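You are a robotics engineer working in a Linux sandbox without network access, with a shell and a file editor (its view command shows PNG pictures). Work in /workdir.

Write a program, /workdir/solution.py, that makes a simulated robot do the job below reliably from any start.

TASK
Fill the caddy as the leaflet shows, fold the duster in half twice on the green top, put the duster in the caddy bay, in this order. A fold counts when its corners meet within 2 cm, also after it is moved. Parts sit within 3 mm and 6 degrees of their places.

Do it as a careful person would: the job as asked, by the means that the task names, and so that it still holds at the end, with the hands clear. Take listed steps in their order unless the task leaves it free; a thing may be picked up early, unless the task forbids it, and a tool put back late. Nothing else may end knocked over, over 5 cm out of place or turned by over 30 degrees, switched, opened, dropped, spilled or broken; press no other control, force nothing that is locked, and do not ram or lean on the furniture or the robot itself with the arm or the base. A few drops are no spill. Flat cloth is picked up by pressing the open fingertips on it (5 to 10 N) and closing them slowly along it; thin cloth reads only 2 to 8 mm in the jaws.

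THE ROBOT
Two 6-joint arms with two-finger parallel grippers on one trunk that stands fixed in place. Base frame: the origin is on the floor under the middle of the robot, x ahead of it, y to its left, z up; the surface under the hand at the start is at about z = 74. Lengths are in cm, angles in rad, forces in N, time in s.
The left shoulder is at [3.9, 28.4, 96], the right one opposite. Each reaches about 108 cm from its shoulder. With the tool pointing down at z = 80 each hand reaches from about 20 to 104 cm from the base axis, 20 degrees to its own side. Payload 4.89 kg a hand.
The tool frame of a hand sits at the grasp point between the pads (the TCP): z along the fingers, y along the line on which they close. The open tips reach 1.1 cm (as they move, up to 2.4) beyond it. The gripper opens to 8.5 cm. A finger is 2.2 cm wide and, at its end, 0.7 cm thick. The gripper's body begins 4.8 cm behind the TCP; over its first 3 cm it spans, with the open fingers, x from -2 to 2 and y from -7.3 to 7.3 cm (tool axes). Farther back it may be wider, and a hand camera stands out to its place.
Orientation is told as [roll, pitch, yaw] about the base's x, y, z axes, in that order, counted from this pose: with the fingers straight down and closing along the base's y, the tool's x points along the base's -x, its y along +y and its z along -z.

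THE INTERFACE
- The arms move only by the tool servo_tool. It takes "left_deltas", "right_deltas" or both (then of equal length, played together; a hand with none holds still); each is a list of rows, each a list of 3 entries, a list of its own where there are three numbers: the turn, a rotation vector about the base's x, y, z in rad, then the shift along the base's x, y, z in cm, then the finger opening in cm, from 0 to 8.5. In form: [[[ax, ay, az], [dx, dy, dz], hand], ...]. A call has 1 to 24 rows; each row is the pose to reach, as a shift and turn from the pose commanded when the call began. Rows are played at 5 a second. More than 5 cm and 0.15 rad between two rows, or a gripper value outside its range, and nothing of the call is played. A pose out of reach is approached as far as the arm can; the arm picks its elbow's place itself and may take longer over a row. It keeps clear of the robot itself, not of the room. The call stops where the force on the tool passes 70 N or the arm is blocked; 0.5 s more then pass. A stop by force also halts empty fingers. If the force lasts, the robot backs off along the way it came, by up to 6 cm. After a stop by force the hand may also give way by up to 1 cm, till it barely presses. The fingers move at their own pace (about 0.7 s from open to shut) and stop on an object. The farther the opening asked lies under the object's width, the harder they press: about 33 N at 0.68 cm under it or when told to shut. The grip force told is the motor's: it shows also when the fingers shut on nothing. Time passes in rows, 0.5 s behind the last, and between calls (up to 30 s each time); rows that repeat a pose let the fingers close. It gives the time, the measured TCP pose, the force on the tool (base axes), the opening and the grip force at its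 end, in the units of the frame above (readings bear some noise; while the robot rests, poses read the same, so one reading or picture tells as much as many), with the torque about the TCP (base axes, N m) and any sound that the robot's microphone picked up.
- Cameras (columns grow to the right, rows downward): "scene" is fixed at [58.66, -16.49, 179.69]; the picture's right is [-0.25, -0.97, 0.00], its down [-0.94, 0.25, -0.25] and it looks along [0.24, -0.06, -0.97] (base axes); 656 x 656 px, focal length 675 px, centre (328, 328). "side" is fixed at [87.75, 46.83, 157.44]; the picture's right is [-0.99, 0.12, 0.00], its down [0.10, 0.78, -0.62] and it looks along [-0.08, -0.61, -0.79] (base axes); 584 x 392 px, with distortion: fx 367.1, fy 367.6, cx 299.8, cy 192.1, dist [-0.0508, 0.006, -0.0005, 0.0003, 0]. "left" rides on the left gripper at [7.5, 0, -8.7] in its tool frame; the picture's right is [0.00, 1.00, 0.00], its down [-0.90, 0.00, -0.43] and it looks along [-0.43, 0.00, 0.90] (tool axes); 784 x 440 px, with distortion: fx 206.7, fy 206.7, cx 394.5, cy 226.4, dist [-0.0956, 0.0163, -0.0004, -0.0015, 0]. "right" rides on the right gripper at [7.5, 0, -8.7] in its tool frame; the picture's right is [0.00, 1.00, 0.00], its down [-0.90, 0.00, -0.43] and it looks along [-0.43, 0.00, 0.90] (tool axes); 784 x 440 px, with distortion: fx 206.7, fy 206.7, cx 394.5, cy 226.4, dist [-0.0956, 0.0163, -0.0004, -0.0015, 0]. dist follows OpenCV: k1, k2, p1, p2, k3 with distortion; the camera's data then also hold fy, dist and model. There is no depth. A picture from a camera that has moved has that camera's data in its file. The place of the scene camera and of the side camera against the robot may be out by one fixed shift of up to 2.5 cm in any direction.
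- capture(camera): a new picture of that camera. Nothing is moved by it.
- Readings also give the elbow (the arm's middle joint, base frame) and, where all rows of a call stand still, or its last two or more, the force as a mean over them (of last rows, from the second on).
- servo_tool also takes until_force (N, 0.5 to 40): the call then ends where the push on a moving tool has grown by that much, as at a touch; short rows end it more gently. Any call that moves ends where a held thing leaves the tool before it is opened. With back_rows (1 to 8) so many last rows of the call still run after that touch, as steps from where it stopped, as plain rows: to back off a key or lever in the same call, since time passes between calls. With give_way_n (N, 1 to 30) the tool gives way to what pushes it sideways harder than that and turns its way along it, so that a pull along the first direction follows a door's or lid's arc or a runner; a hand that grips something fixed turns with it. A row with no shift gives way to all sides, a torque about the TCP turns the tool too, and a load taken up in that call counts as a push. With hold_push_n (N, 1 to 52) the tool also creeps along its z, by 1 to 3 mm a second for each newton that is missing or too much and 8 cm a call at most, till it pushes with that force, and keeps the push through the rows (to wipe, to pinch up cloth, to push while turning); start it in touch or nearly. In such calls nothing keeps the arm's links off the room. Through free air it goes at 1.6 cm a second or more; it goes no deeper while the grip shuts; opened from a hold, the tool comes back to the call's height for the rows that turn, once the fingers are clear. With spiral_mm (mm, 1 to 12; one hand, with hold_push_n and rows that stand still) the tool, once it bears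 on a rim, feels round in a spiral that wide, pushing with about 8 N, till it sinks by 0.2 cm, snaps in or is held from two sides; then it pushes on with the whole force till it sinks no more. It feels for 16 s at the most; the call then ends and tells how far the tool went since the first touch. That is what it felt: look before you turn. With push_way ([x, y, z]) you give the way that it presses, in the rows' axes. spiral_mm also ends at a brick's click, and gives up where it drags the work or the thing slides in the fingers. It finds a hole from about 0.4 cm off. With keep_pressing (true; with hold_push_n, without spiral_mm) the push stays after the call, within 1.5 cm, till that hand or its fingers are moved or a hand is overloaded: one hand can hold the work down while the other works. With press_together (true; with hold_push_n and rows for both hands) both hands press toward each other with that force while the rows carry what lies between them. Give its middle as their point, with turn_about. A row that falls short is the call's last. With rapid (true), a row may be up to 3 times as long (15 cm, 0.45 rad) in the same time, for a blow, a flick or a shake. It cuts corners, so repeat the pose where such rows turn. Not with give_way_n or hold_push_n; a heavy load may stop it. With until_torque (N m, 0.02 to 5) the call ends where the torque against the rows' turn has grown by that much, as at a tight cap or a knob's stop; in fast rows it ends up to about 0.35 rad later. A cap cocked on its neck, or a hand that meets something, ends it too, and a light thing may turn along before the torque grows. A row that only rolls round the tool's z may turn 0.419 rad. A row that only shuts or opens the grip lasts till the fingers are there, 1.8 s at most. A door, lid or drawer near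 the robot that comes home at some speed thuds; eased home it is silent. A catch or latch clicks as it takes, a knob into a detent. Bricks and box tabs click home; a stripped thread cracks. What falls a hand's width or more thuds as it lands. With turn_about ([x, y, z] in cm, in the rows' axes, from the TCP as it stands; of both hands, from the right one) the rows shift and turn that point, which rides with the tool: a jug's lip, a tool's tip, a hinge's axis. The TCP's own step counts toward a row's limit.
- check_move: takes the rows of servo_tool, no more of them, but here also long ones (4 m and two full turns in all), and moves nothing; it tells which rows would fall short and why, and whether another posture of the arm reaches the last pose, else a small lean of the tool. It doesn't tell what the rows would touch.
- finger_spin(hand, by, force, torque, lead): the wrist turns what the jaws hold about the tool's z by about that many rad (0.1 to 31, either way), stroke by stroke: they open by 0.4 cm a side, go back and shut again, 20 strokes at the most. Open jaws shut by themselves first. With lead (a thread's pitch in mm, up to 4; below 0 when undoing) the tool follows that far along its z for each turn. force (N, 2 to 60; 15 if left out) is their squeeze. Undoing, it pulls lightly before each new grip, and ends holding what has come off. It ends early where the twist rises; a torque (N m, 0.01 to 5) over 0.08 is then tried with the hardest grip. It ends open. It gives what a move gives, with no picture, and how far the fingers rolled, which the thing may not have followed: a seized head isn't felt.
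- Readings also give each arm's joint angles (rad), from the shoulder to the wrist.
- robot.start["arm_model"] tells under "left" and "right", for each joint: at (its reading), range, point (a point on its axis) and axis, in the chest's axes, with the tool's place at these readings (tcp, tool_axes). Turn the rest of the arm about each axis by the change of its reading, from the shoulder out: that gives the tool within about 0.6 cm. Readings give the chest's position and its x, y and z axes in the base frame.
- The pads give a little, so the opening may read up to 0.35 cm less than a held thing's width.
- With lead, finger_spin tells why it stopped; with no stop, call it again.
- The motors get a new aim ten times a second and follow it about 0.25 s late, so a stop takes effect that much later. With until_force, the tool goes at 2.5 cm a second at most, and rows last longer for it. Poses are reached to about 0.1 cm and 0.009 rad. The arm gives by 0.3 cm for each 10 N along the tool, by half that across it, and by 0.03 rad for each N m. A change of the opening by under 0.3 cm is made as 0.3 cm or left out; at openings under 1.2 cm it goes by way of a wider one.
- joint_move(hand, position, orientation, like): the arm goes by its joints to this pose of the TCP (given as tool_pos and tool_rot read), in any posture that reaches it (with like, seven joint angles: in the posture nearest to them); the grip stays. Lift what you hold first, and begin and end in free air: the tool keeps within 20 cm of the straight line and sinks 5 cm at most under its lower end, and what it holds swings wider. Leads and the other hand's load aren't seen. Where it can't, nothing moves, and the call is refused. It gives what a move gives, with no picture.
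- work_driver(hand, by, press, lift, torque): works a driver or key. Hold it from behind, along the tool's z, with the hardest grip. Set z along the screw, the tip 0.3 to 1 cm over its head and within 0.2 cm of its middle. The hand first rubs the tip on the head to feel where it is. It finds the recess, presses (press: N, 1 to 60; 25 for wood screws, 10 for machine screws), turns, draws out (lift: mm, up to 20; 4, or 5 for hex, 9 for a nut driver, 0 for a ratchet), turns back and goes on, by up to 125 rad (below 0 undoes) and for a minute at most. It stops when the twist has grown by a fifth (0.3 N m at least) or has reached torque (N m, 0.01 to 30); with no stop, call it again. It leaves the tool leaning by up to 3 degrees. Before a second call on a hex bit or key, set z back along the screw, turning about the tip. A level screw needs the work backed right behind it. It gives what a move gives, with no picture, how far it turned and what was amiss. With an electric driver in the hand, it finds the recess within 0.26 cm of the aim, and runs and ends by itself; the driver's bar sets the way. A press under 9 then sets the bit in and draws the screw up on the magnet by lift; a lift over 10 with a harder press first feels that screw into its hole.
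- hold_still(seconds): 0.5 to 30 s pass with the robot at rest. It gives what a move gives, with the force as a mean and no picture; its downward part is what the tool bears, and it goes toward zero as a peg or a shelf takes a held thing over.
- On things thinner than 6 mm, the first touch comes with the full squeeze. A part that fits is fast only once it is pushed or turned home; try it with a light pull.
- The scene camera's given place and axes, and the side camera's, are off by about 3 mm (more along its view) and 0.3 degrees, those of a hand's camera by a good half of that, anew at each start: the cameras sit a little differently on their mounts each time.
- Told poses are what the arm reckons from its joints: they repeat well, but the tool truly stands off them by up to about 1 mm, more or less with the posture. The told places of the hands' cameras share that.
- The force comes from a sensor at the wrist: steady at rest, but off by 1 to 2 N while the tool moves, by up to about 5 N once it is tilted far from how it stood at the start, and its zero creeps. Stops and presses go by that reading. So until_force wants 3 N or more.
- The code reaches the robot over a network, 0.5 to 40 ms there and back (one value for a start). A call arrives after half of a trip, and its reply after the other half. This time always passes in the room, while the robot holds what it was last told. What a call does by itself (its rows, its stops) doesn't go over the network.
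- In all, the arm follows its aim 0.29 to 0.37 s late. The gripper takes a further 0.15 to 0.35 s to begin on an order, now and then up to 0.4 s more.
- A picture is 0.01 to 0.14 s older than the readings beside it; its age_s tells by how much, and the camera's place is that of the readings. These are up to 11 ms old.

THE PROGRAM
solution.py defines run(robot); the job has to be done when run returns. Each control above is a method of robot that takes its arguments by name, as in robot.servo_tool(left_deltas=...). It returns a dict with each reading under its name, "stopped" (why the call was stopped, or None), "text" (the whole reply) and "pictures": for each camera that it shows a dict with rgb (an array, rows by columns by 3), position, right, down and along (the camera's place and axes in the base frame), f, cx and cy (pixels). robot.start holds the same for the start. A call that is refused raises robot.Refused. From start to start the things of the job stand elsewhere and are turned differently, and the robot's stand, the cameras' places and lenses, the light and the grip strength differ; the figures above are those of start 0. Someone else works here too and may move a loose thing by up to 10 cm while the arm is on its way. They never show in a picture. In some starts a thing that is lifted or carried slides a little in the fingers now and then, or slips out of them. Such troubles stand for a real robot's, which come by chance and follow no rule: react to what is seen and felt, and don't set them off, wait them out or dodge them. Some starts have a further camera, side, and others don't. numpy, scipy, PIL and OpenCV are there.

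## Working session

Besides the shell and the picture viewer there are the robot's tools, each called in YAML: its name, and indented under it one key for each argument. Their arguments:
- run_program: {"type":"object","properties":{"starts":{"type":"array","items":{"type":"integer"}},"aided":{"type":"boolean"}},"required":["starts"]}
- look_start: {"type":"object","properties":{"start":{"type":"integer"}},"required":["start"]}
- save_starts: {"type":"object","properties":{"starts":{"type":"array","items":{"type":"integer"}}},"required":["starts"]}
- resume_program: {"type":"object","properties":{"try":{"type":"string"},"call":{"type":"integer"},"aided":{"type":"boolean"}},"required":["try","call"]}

Start 0 reads:
t: 0.0
left_tool_pos: [65.84, 19.34, 101.82]
left_tool_rot: [0.0, 0.0, 0.0]
left_wrist_force: [0.0, 0.0, 0.0]
left_wrist_torque: [0.0, 0.0, 0.0]
left_opening: 8.52
left_gripper_force: 0.0
left_joint angles: [0.15, 0.351, 0.0, 1.475, 1.827, 1.571, 0.152]
left_elbow: [20.31, 39.11, 135.91]
right_tool_pos: [61.4, -42.42, 104.77]
right_tool_rot: [0.0, 0.002, 0.0]
right_wrist_force: [0.0, 0.0, 0.0]
right_wrist_torque: [0.0, 0.0, 0.0]
right_opening: 8.52
right_gripper_force: 0.2
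right_joint angles: [-0.251, 0.133, 0.0, 1.672, 1.805, 1.571, -0.251]
right_elbow: [11.7, -42.7, 138.1]
chest position: [-0.0, -0.01, 95.99]
chest axes: [[1.0, 0.0, 0.0], [0.0, 1.0, 0.0], [0.0, 0.0, 1.0]]
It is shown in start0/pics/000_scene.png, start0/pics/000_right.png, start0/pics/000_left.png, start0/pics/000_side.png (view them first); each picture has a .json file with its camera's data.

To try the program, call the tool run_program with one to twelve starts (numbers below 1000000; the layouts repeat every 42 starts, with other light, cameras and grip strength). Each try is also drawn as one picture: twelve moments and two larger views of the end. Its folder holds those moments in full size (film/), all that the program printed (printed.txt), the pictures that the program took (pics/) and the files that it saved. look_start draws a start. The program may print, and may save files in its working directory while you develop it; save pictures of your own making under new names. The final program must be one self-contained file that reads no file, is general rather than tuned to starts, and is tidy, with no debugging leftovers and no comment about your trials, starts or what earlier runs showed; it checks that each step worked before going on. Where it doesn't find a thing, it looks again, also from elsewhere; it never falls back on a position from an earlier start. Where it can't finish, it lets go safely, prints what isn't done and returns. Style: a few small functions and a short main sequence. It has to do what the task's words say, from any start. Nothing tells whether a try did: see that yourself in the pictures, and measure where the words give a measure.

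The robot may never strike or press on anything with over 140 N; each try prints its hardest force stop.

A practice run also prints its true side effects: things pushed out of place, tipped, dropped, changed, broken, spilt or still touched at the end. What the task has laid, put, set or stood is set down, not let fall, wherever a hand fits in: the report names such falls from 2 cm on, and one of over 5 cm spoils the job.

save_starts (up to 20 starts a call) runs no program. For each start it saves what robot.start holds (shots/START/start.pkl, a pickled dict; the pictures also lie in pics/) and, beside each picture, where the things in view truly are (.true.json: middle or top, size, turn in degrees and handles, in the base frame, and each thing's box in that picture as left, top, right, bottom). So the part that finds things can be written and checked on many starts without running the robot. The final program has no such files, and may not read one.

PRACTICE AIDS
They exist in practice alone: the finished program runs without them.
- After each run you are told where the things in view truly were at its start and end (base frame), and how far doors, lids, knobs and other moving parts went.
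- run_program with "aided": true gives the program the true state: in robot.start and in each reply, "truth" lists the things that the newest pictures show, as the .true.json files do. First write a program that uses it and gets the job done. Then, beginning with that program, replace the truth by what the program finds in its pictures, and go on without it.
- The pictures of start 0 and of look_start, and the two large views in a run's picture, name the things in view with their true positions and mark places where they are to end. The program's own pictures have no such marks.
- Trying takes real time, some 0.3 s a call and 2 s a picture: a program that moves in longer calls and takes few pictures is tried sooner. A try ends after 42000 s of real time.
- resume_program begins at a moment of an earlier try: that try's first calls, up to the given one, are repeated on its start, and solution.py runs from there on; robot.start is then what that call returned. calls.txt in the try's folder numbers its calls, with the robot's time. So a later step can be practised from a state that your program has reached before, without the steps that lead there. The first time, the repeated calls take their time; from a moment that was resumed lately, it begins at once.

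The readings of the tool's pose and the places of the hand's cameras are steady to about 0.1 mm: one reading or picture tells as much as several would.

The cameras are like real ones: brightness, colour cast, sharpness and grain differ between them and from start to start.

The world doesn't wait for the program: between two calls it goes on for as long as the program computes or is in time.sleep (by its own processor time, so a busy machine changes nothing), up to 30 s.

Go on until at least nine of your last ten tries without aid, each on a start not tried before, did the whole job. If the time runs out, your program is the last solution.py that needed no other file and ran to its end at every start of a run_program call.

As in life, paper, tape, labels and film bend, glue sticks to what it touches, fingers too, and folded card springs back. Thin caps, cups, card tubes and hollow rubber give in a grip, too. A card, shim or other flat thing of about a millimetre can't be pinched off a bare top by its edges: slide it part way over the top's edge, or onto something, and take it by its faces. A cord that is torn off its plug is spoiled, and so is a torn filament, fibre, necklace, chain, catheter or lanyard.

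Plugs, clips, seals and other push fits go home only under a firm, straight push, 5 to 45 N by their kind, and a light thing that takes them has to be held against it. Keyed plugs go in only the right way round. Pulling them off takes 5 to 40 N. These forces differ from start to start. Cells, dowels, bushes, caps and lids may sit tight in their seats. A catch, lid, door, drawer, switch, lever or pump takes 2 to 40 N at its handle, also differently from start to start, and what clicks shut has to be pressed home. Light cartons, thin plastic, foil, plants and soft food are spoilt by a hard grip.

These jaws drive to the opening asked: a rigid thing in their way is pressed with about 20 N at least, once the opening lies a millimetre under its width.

```bash
cd /workdir; ls -laR . | head -50; cat start0/pics/*.json; nproc; free -g; python3 -c "import cv2, scipy, numpy; print(cv2.__version__, scipy.__version__, numpy.__version__)"; pip list 2>/dev/null
```

```text
.:
total 16
drwxr-xr-x  4 agent agent 4096 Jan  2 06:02 .
drwxr-xr-x 22 root  root  4096 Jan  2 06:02 ..
drwxr-xr-x  2 agent agent 4096 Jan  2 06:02 pics
drwxr-xr-x  3 agent agent 4096 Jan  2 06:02 start0

./pics:
total 8
drwxr-xr-x 2 agent agent 4096 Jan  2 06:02 .
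drwxr-xr-x 4 agent agent 4096 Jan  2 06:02 ..

./start0:
total 12
drwxr-xr-x 3 agent agent 4096 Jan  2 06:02 .
drwxr-xr-x 4 agent agent 4096 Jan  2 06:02 ..
drwxr-xr-x 2 agent agent 4096 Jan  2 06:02 pics

./start0/pics:
total 1968
drwxr-xr-x 2 agent agent   4096 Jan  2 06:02 .
drwxr-xr-x 3 agent agent   4096 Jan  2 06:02 ..
-rw-r--r-- 1 agent agent    274 Jan  1  1970 000_left.json
-rw-r--r-- 1 agent agent 520256 Jan  1  1970 000_left.png
-rw-r--r-- 1 agent agent    274 Jan  1  1970 000_right.json
-rw-r--r-- 1 agent agent 509884 Jan  1  1970 000_right.png
-rw-r--r-- 1 agent agent    198 Jan  1  1970 000_scene.json
-rw-r--r-- 1 agent agent 597506 Jan  1  1970 000_scene.png
-rw-r--r-- 1 agent agent    274 Jan  1  1970 000_side.json
-rw-r--r-- 1 agent agent 353205 Jan  1  1970 000_side.png
{"position": [58.31, 19.33, 110.51], "right": [-0.0006, 1.0, 0.0018], "down": [0.9022, -0.0002, 0.4314], "along": [0.4314, 0.0019, -0.9022], "f": 206.7, "cx": 394.5, "cy": 226.4, "fy": 206.7, "dist": [-0.0956, 0.0163, -0.0004, -0.0015, 0], "model": "radial", "age_s": 0.052}{"position": [53.89, -42.31, 113.44], "right": [-0.0008, 1.0, 0.0015], "down": [0.9028, 0.0001, 0.4301], "along": [0.4301, 0.0017, -0.9028], "f": 206.7, "cx": 394.5, "cy": 226.4, "fy": 206.7, "dist": [-0.0956, 0.0163, -0.0004, -0.0015, 0], "model": "radial", "age_s": 0.032}{"position": [58.66, -16.49, 179.69], "right": [-0.2536, -0.9673, 0.0], "down": [-0.9366, 0.2455, -0.2501], "along": [0.2419, -0.0634, -0.9682], "f": 674.8, "cx": 328.0, "cy": 328.0, "age_s": 0.033}{"position": [87.75, 46.83, 157.44], "right": [-0.9922, 0.1248, 0.0], "down": [0.0983, 0.7813, -0.6164], "along": [-0.0769, -0.6115, -0.7875], "f": 367.1, "cx": 299.8, "cy": 192.1, "fy": 367.6, "dist": [-0.0508, 0.006, -0.0005, 0.0003, 0], "model": "radial",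 "age_s": 0.028}2
               total        used        free      shared  buff/cache   available
Mem:               3           0           3           0           0           3
Swap:              0           0           0
4.12.0 1.16.1 2.3.5
```

View /workdir/start0/pics/000_scene.png

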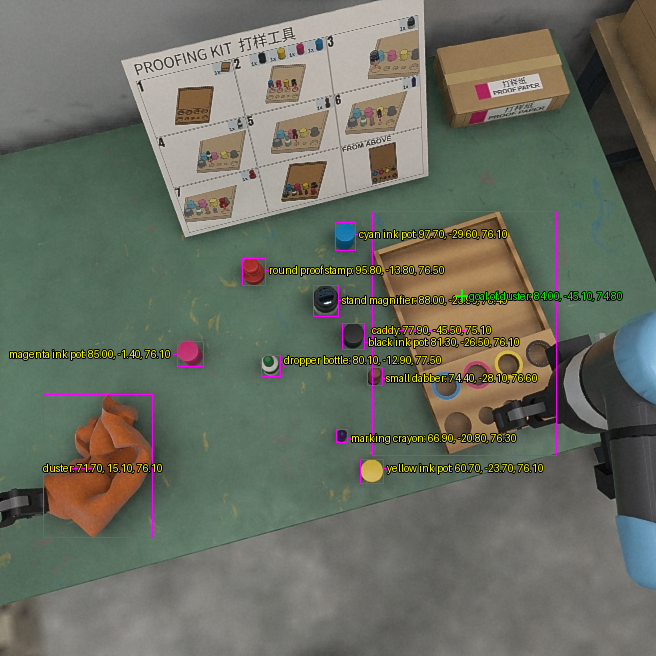

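View /workdir/start0/pics/000_right.png

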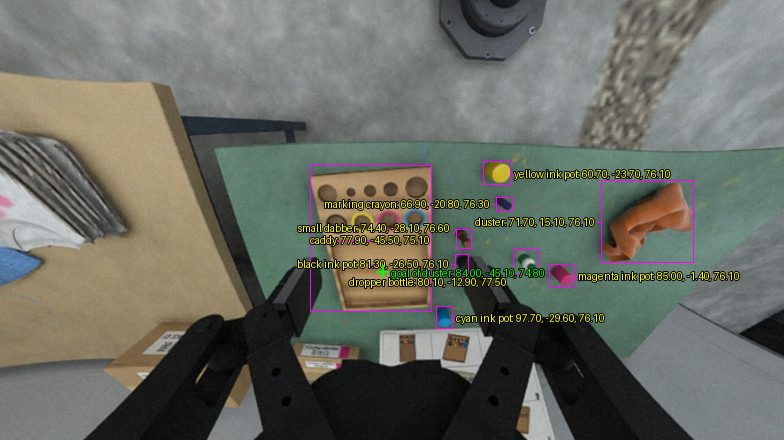

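View /workdir/start0/pics/000_left.png

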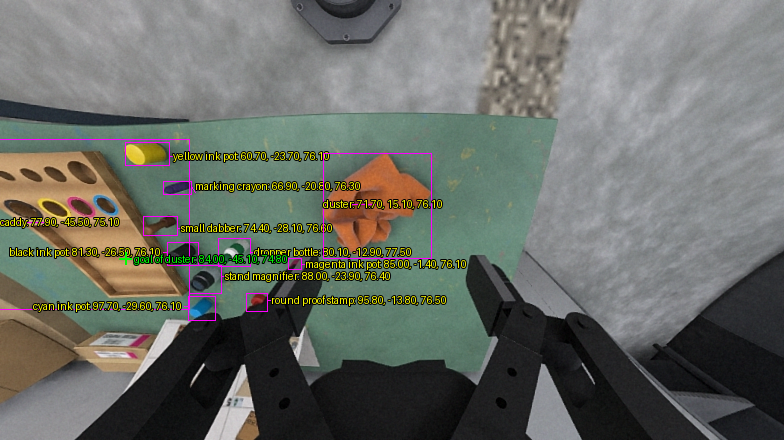

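View /workdir/start0/pics/000_side.png

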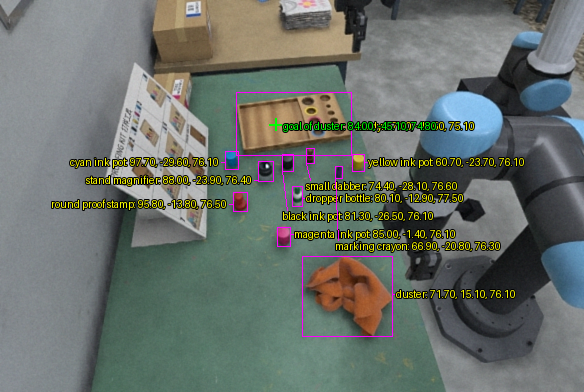

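save_starts:
  starts: [0,1,2,3,4,5,6,7,8,9,10,11,12,13,14,15,16,17,18,19]

```text
shots/0: start.pkl, pics/000_scene.true.json, pics/000_right.true.json, pics/000_left.true.json, pics/000_side.true.json
shots/1: start.pkl, pics/000_scene.true.json, pics/000_right.true.json, pics/000_left.true.json, pics/000_side.true.json
shots/2: start.pkl, pics/000_scene.true.json, pics/000_right.true.json, pics/000_left.true.json, pics/000_side.true.json
shots/3: start.pkl, pics/000_scene.true.json, pics/000_right.true.json, pics/000_left.true.json, pics/000_side.true.json
shots/4: start.pkl, pics/000_scene.true.json, pics/000_right.true.json, pics/000_left.true.json, pics/000_side.true.json
shots/5: start.pkl, pics/000_scene.true.json, pics/000_right.true.json, pics/000_left.true.json, pics/000_side.true.json
shots/6: start.pkl, pics/000_scene.true.json, pics/000_right.true.json, pics/000_left.true.json, pics/000_side.true.json
shots/7: start.pkl, pics/000_scene.true.json, pics/000_right.true.json, pics/000_left.true.json, pics/000_side.true.json
shots/8: start.pkl, pics/000_scene.true.json, pics/000_right.true.json, pics/000_left.true.json, pics/000_side.true.json
shots/9: start.pkl, pics/000_scene.true.json, pics/000_right.true.json, pics/000_left.true.json, pics/000_side.true.json
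shots/10: start.pkl, pics/000_scene.true.json, pics/000_right.true.json, pics/000_left.true.json, pics/000_side.true.json
shots/11: start.pkl, pics/000_scene.true.json, pics/000_right.true.json, pics/000_left.true.json, pics/000_side.true.json
shots/12: start.pkl, pics/000_scene.true.json, pics/000_right.true.json, pics/000_left.true.json, pics/000_side.true.json
shots/13: start.pkl, pics/000_scene.true.json, pics/000_right.true.json, pics/000_left.true.json, pics/000_side.true.json
shots/14: start.pkl, pics/000_scene.true.json, pics/000_right.true.json, pics/000_left.true.json, pics/000_side.true.json
shots/15: start.pkl, pics/000_scene.true.json, pics/000_right.true.json, pics/000_left.true.json, pics/000_side.true.json
shots/16: start.pkl, pics/000_scene.true.json, pics/000_right.true.json, pics/000_left.true.json, pics/000_side.true.json
shots/17: start.pkl, pics/000_scene.true.json, pics/000_right.true.json, pics/000_left.true.json, pics/000_side.true.json
shots/18: start.pkl, pics/000_scene.true.json, pics/000_right.true.json, pics/000_left.true.json, pics/000_side.true.json
shots/19: start.pkl, pics/000_scene.true.json, pics/000_right.true.json, pics/000_left.true.json, pics/000_side.true.json
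```

```bash
cd /workdir; cat shots/0/pics/000_scene.true.json; echo; python3 -c "
import pickle
d=pickle.load(open('shots/0/start.pkl','rb'))
for k,v in d.items():
    if k=='pictures':
        for c,p in v.items(): print(c,{a:(b if a!='rgb' else b.shape) for a,b in p.items()})
    else: print(k,repr(v))
"; python3 --version; which gcc g++ cc; python3 -c "import pkgutil; print([m.name for m in pkgutil.iter_modules() if 'site-packages' in str(m.module_finder) or 'dist-packages' in str(m.module_finder)])"
```

```text
{"time_s": 0.0, "things": [{"name": "caddy", "centre": [77.9, -45.5, 75.1], "size": [22.0, 34.0, 2.2], "yaw": -86.0, "tilt": 0, "foot_top_z": [74.0, 76.2], "box": [372, 211, 556, 455]}, {"name": "cyan ink pot", "centre": [97.7, -29.6, 76.1], "size": [3.2, 3.2, 4.2], "yaw": 54.0, "tilt": 0, "foot_top_z": [74.0, 78.2], "box": [335, 222, 355, 250]}, {"name": "magenta ink pot", "centre": [85.0, -1.4, 76.1], "size": [3.2, 3.2, 4.2], "yaw": 132.0, "tilt": 0, "foot_top_z": [74.0, 78.2], "box": [177, 341, 203, 366]}, {"name": "yellow ink pot", "centre": [60.7, -23.7, 76.1], "size": [3.2, 3.2, 4.2], "yaw": 58.0, "tilt": 0, "foot_top_z": [74.0, 78.2], "box": [360, 459, 383, 483]}, {"name": "black ink pot", "centre": [81.3, -26.5, 76.1], "size": [3.2, 3.2, 4.2], "yaw": -58.0, "tilt": 0, "foot_top_z": [74.0, 78.2], "box": [342, 323, 364, 349]}, {"name": "stand magnifier", "centre": [88.0, -23.9, 76.4], "size": [4.0, 4.0, 4.8], "yaw": -112.0, "tilt": 0, "foot_top_z": [74.0, 78.8], "box": [313, 285, 338, 316]}, {"name": "dropper bottle", "centre": [80.1, -12.9, 77.5], "size": [2.6, 2.6, 7.0], "yaw": 50.0, "tilt": 0, "foot_top_z": [74.0, 81.0], "box": [261, 355, 280, 376]}, {"name": "small dabber", "centre": [74.4, -28.1, 76.6], "size": [2.2, 2.2, 5.2], "yaw": 177.0, "tilt":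 0, "foot_top_z": [74.0, 79.2], "box": [367, 367, 382, 385]}, {"name": "round proof stamp", "centre": [95.8, -13.8, 76.5], "size": [3.6, 3.6, 5.0], "yaw": 153.0, "tilt": 0, "foot_top_z": [74.0, 79.0], "box": [242, 258, 265, 285]}, {"name": "marking crayon", "centre": [66.9, -20.8, 76.3], "size": [1.6, 1.6, 4.6], "yaw": -87.0, "tilt": 0, "foot_top_z": [74.0, 78.6], "box": [336, 429, 347, 442]}, {"name": "duster", "centre": [71.7, 15.1, 76.1], "corners": [[62.0, 18.0, 75.6], [71.8, 7.2, 76.6], [82.2, 12.2, 75.6], [68.6, 25.6, 75.9]], "top_z": 80.0, "own_corners": [[75.6, 16.7, 74.1], [82.2, 12.2, 75.6], [64.4, 18.3, 74.1], [70.7, 24.4, 74.1]], "lies_open": 0.24, "box": [43, 394, 152, 537]}, {"name": "green top", "top": [92.0, -15.0, 74.0], "size": [122.0, 70.0], "yaw": -90.0}, {"name": "caddy bay", "top": [84.0, -45.1, 74.8], "size": [20.4, 20.2], "yaw": -86.0}]}
stopped None
text 't: 0.0\nleft_tool_pos: [65.84, 19.34, 101.82]\nleft_tool_rot: [0.0, 0.0, 0.0]\nleft_wrist_force: [0.0, 0.0, 0.0]\nleft_wrist_torque: [0.0, 0.0, 0.0]\nleft_opening: 8.52\nleft_gripper_force: 0.0\nleft_joint angles: [0.15, 0.351, 0.0, 1.475, 1.827, 1.571, 0.152]\nleft_elbow: [20.31, 39.11, 135.91]\nright_tool_pos: [61.4, -42.42, 104.77]\nright_tool_rot: [0.0, 0.002, 0.0]\nright_wrist_force: [0.0, 0.0, 0.0]\nright_wrist_torque: [0.0, 0.0, 0.0]\nright_opening: 8.52\nright_gripper_force: 0.2\nright_joint angles: [-0.251, 0.133, 0.0, 1.672, 1.805, 1.571, -0.251]\nright_elbow: [11.7, -42.7, 138.1]\nchest position: [-0.0, -0.01, 95.99]\nchest axes: [[1.0, 0.0, 0.0], [0.0, 1.0, 0.0], [0.0, 0.0, 1.0]]'
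t 0.0
left_tool_pos [65.84, 19.34, 101.82]
left_tool_rot [0.0, 0.0, 0.0]
left_wrist_force [0.0, 0.0, 0.0]
left_wrist_torque [0.0, 0.0, 0.0]
left_opening 8.52
left_gripper_force 0.0
left_joint angles [0.15, 0.351, 0.0, 1.475, 1.827, 1.571, 0.152]
left_elbow [20.31, 39.11, 135.91]
right_tool_pos [61.4, -42.42, 104.77]
right_tool_rot [0.0, 0.002, 0.0]
right_wrist_force [0.0, 0.0, 0.0]
right_wrist_torque [0.0, 0.0, 0.0]
right_opening 8.52
right_gripper_force 0.2
right_joint angles [-0.251, 0.133, 0.0, 1.672, 1.805, 1.571, -0.251]
right_elbow [11.7, -42.7, 138.1]
chest position [-0.0, -0.01, 95.99]
chest axes [[1.0, 0.0, 0.0], [0.0, 1.0, 0.0], [0.0, 0.0, 1.0]]
scene {'position': array([ 58.66, -16.49, 179.69]), 'right': array([-0.2536, -0.9673,  0.    ]), 'down': array([-0.9366,  0.2455, -0.2501]), 'along': array([ 0.2419, -0.0634, -0.9682]), 'f': 674.8, 'cx': 328.0, 'cy': 328.0, 'age_s': 0.033, 'rgb': (656, 656, 3)}
right {'position': array([ 53.89, -42.31, 113.44]), 'right': array([-8.0e-04,  1.0e+00,  1.5e-03]), 'down': array([9.028e-01, 1.000e-04, 4.301e-01]), 'along': array([ 0.4301,  0.0017, -0.9028]), 'f': 206.7, 'cx': 394.5, 'cy': 226.4, 'fy': 206.7, 'dist': array([-0.0956,  0.0163, -0.0004, -0.0015,  0.    ]), 'model': 'radial', 'age_s': 0.032, 'rgb': (440, 784, 3)}
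left {'position': array([ 58.31,  19.33, 110.51]), 'right': array([-6.0e-04,  1.0e+00,  1.8e-03]), 'down': array([ 9.022e-01, -2.000e-04,  4.314e-01]), 'along': array([ 0.4314,  0.0019, -0.9022]), 'f': 206.7, 'cx': 394.5, 'cy': 226.4, 'fy': 206.7, 'dist': array([-0.0956,  0.0163, -0.0004, -0.0015,  0.    ]), 'model': 'radial', 'age_s': 0.052, 'rgb': (440, 784, 3)}
side {'position': array([ 87.75,  46.83, 157.44]), 'right': array([-0.9922,  0.1248,  0.    ]), 'down': array([ 0.0983,  0.7813, -0.6164]), 'along': array([-0.0769, -0.6115, -0.7875]), 'f': 367.1, 'cx': 299.8, 'cy': 192.1, 'fy': 367.6, 'dist': array([-0.0508,  0.006 , -0.0005,  0.0003,  0.    ]), 'model': 'radial', 'age_s': 0.028, 'rgb': (392, 584, 3)}
arm_model {'left': {'at': [0.1508, 0.35081, 0.0, 1.47533, 1.82701, 1.57097, 0.15115], 'range': [[-2.96706, 2.96706], [-1.65806, 1.95477], [0.0, 0.0], [0.03491, 2.86234], [-1.15192, 4.76475], [-2.96706, 2.96706], [-3.05433, 3.05433]], 'point': [[6.0, 42.0, 0.0], [3.93, 28.36, 0.0], [3.93, 28.36, 0.0], [20.34, 39.11, 39.91], [57.83, 33.41, 30.01], [55.93, 20.86, 30.01], [65.82, 19.36, 20.02]], 'axis': [[0.0, 0.0, -1.0], [0.1503, 0.9886, 0.0], [0.0, 0.0, 0.0], [0.1503, 0.9886, 0.0], [-0.1503, -0.9886, 0.0], [0.9886, -0.1503, 0.0008], [-0.0008, 0.0, 1.0]], 'slides': [False, False, False, False, False, False, False], 'tcp': [65.83, 19.36, 5.81], 'tool_axes': [[-1.0, -0.0003, -0.0008], [-0.0003, 1.0, 0.0], [0.0008, 0.0, -1.0]]}, 'right': {'at': [-0.2515, 0.13334, 0.0, 1.67272, 1.80537, 1.57132, -0.25203], 'range': [[-2.96706, 2.96706], [-1.65806, 1.95477], [0.0, 0.0], [0.03491, 2.86234], [-1.15192, 4.76475], [-2.96706, 2.96706], [-3.05433, 3.05433]], 'point': [[6.0, -42.0, 0.0], [9.43, -28.63, 0.0], [9.43, -28.63, 0.0], [11.65, -42.73, 42.12], [48.57, -52.21, 32.98], [51.73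, -39.91, 32.98], [61.41, -42.41, 22.97]], 'axis': [[0.0, 0.0, 1.0], [0.2488, 0.9685, 0.0], [0.0, 0.0, 0.0], [0.2488, 0.9685, 0.0], [-0.2488, -0.9685, 0.0], [-0.9685, 0.2488, 0.0009], [-0.0009, -0.0003, -1.0]], 'slides': [False, False, False, False, False, False, False], 'tcp': [61.39, -42.41, 8.77], 'tool_axes': [[-1.0, -0.0005, 0.0009], [-0.0005, 1.0, -0.0003], [-0.0009, -0.0003, -1.0]]}}
Python 3.13.15
['OpenGL', 'PIL', 'absl', 'etils', 'fsspec', 'glfw', 'importlib_resources', 'mujoco', 'numpy', 'scipy', 'typing_extensions', 'zipp']which: no gcc in (/usr/local/sbin:/usr/local/bin:/usr/sbin:/usr/bin:/sbin:/bin)
which: no g++ in (/usr/local/sbin:/usr/local/bin:/usr/sbin:/usr/bin:/sbin:/bin)
which: no cc in (/usr/local/sbin:/usr/local/bin:/usr/sbin:/usr/bin:/sbin:/bin)
```

```bash
cd /workdir; mkdir -p v; python3 -c "
import pickle,cv2,numpy as np
ims=[]
for s in range(20):
    d=pickle.load(open(f'shots/{s}/start.pkl','rb'))
    im=d['pictures']['scene']['rgb'][:,:,::-1].copy()
    print(s,im.shape,d['pictures']['scene']['position'],d['pictures']['scene']['f'],d['left_tool_pos'],d['right_tool_pos'],{k:(v['rgb'].shape,v['f']) for k,v in d['pictures'].items()})
    im=cv2.resize(im,(656,656))
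    cv2.putText(im,str(s),(10,30),0,1,(0,0,255),2)
    ims.append(im)
for k in range(0,18,6):
    cv2.imwrite(f'v/m{k}.png',np.vstack([np.hstack(ims[k:k+3]),np.hstack(ims[k+3:k+6])]))
im=pickle.load(open(f'shots/0/start.pkl','rb'))['pictures']['scene']['rgb'][:,:,::-1]
cv2.imwrite('v/leaf0.png',cv2.resize(im[0:250,110:440],None,fx=4.5,fy=4.5,interpolation=cv2.INTER_CUBIC))
"
```

```text
0 (656, 656, 3) [ 58.66 -16.49 179.69] 674.8 [65.84, 19.34, 101.82] [61.4, -42.42, 104.77] {'scene': ((656, 656, 3), 674.8), 'right': ((440, 784, 3), 206.7), 'left': ((440, 784, 3), 206.7), 'side': ((392, 584, 3), 367.1)}
1 (656, 656, 3) [ 48.47   3.64 184.39] 648.0 [55.41, 8.32, 107.64] [50.84, -41.23, 103.81] {'scene': ((656, 656, 3), 648.0), 'right': ((440, 784, 3), 206.7), 'left': ((440, 784, 3), 206.7), 'side': ((392, 584, 3), 439.9)}
2 (656, 656, 3) [ 57.26 -42.85 177.52] 628.3 [57.58, 16.45, 98.34] [58.37, -38.77, 102.79] {'scene': ((656, 656, 3), 628.3), 'right': ((440, 784, 3), 206.7), 'left': ((440, 784, 3), 206.7), 'side': ((392, 584, 3), 345.7)}
3 (656, 656, 3) [ 54.82 -42.06 182.13] 680.2 [54.78, 11.96, 104.77] [58.73, -37.23, 105.61] {'scene': ((656, 656, 3), 680.2), 'right': ((440, 784, 3), 206.7), 'left': ((440, 784, 3), 206.7), 'side': ((392, 584, 3), 384.3)}
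4 (656, 656, 3) [ 49.21   9.41 183.6 ] 586.5 [55.63, 22.4, 98.34] [68.97, -31.75, 101.14] {'scene': ((656, 656, 3), 586.5), 'right': ((440, 784, 3), 206.7), 'left': ((440, 784, 3), 206.7), 'side': ((392, 584, 3), 488.6)}
5 (656, 656, 3) [ 44.41 -35.69 181.66] 589.4 [54.35, 13.68, 102.6] [70.32, -38.72, 101.61] {'scene': ((656, 656, 3), 589.4), 'right': ((440, 784, 3), 206.7), 'left': ((440, 784, 3), 206.7), 'side': ((392, 584, 3), 327.2)}
6 (656, 656, 3) [ 39.98  37.62 217.18] 901.2 [62.46, 31.51, 100.21] [53.33, -17.24, 106.51] {'scene': ((656, 656, 3), 901.2), 'right': ((440, 784, 3), 206.7), 'left': ((440, 784, 3), 206.7), 'side': ((392, 584, 3), 509.8)}
7 (656, 656, 3) [ 42.18  18.61 178.38] 667.9 [52.62, 19.35, 104.63] [68.78, -21.42, 99.63] {'scene': ((656, 656, 3), 667.9), 'right': ((440, 784, 3), 206.7), 'left': ((440, 784, 3), 206.7), 'side': ((392, 584, 3), 510.5)}
8 (656, 656, 3) [ 96.96 -15.49 187.62] 569.9 [63.54, 19.87, 98.68] [60.09, -35.34, 105.82] {'scene': ((656, 656, 3), 569.9), 'right': ((440, 784, 3), 206.7), 'left': ((440, 784, 3), 206.7), 'side': ((392, 584, 3), 435.9)}
9 (656, 656, 3) [ 39.99  25.07 211.38] 901.2 [61.33, 19.96, 103.16] [57.1, -26.72, 98.0] {'scene': ((656, 656, 3), 901.2), 'right': ((440, 784, 3), 206.7), 'left': ((440, 784, 3), 206.7), 'side': ((392, 584, 3), 353.2)}
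10 (656, 656, 3) [ 56.86  -6.39 182.55] 516.2 [55.31, 9.0, 100.8] [56.64, -54.4, 104.79] {'scene': ((656, 656, 3), 516.2), 'right': ((440, 784, 3), 206.7), 'left': ((440, 784, 3), 206.7), 'side': ((392, 584, 3), 425.2)}
11 (656, 656, 3) [ 56.91 -41.9  176.16] 606.1 [53.84, 15.55, 101.61] [55.79, -37.7, 102.46] {'scene': ((656, 656, 3), 606.1), 'right': ((440, 784, 3), 206.7), 'left': ((440, 784, 3), 206.7), 'side': ((392, 584, 3), 379.9)}
12 (656, 656, 3) [ 53.26 -12.25 186.9 ] 805.5 [63.69, 14.92, 106.7] [58.28, -36.45, 107.73] {'scene': ((656, 656, 3), 805.5), 'right': ((440, 784, 3), 206.7), 'left': ((440, 784, 3), 206.7), 'side': ((392, 584, 3), 469.3)}
13 (656, 656, 3) [ 58.55 -51.92 179.95] 697.9 [55.9, 3.67, 107.1] [55.05, -49.3, 106.3] {'scene': ((656, 656, 3), 697.9), 'right': ((440, 784, 3), 206.7), 'left': ((440, 784, 3), 206.7), 'side': ((392, 584, 3), 447.8)}
14 (656, 656, 3) [ 59.41   6.52 179.95] 578.5 [64.29, 7.2, 100.93] [57.95, -41.27, 104.53] {'scene': ((656, 656, 3), 578.5), 'right': ((440, 784, 3), 206.7), 'left': ((440, 784, 3), 206.7), 'side': ((392, 584, 3), 435.3)}
15 (656, 656, 3) [ 53.15 -16.26 188.43] 568.0 [55.8, 4.74, 106.59] [48.64, -36.37, 100.05] {'scene': ((656, 656, 3), 568.0), 'right': ((440, 784, 3), 206.7), 'left': ((440, 784, 3), 206.7), 'side': ((392, 584, 3), 510.5)}
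16 (656, 656, 3) [ 51.43  -1.31 185.93] 628.5 [52.79, 18.83, 108.38] [63.43, -25.39, 103.97] {'scene': ((656, 656, 3), 628.5), 'right': ((440, 784, 3), 206.7), 'left': ((440, 784, 3), 206.7), 'side': ((392, 584, 3), 365.7)}
17 (656, 656, 3) [ 58.7  -26.24 188.32] 583.5 [53.7, 16.06, 108.57] [63.06, -37.82, 98.2] {'scene': ((656, 656, 3), 583.5), 'right': ((440, 784, 3), 206.7), 'left': ((440, 784, 3), 206.7), 'side': ((392, 584, 3), 347.0)}
18 (656, 656, 3) [ 77.68   0.28 187.7 ] 607.8 [61.29, 14.45, 102.46] [68.21, -31.52, 103.97] {'scene': ((656, 656, 3), 607.8), 'right': ((440, 784, 3), 206.7), 'left': ((440, 784, 3), 206.7), 'side': ((392, 584, 3), 510.5)}
19 (656, 656, 3) [ 48.35 -39.65 177.41] 631.9 [55.42, 8.32, 107.34] [58.07, -52.78, 99.36] {'scene': ((656, 656, 3), 631.9), 'right': ((440, 784, 3), 206.7), 'left': ((440, 784, 3), 206.7), 'side': ((392, 584, 3), 347.3)}
```

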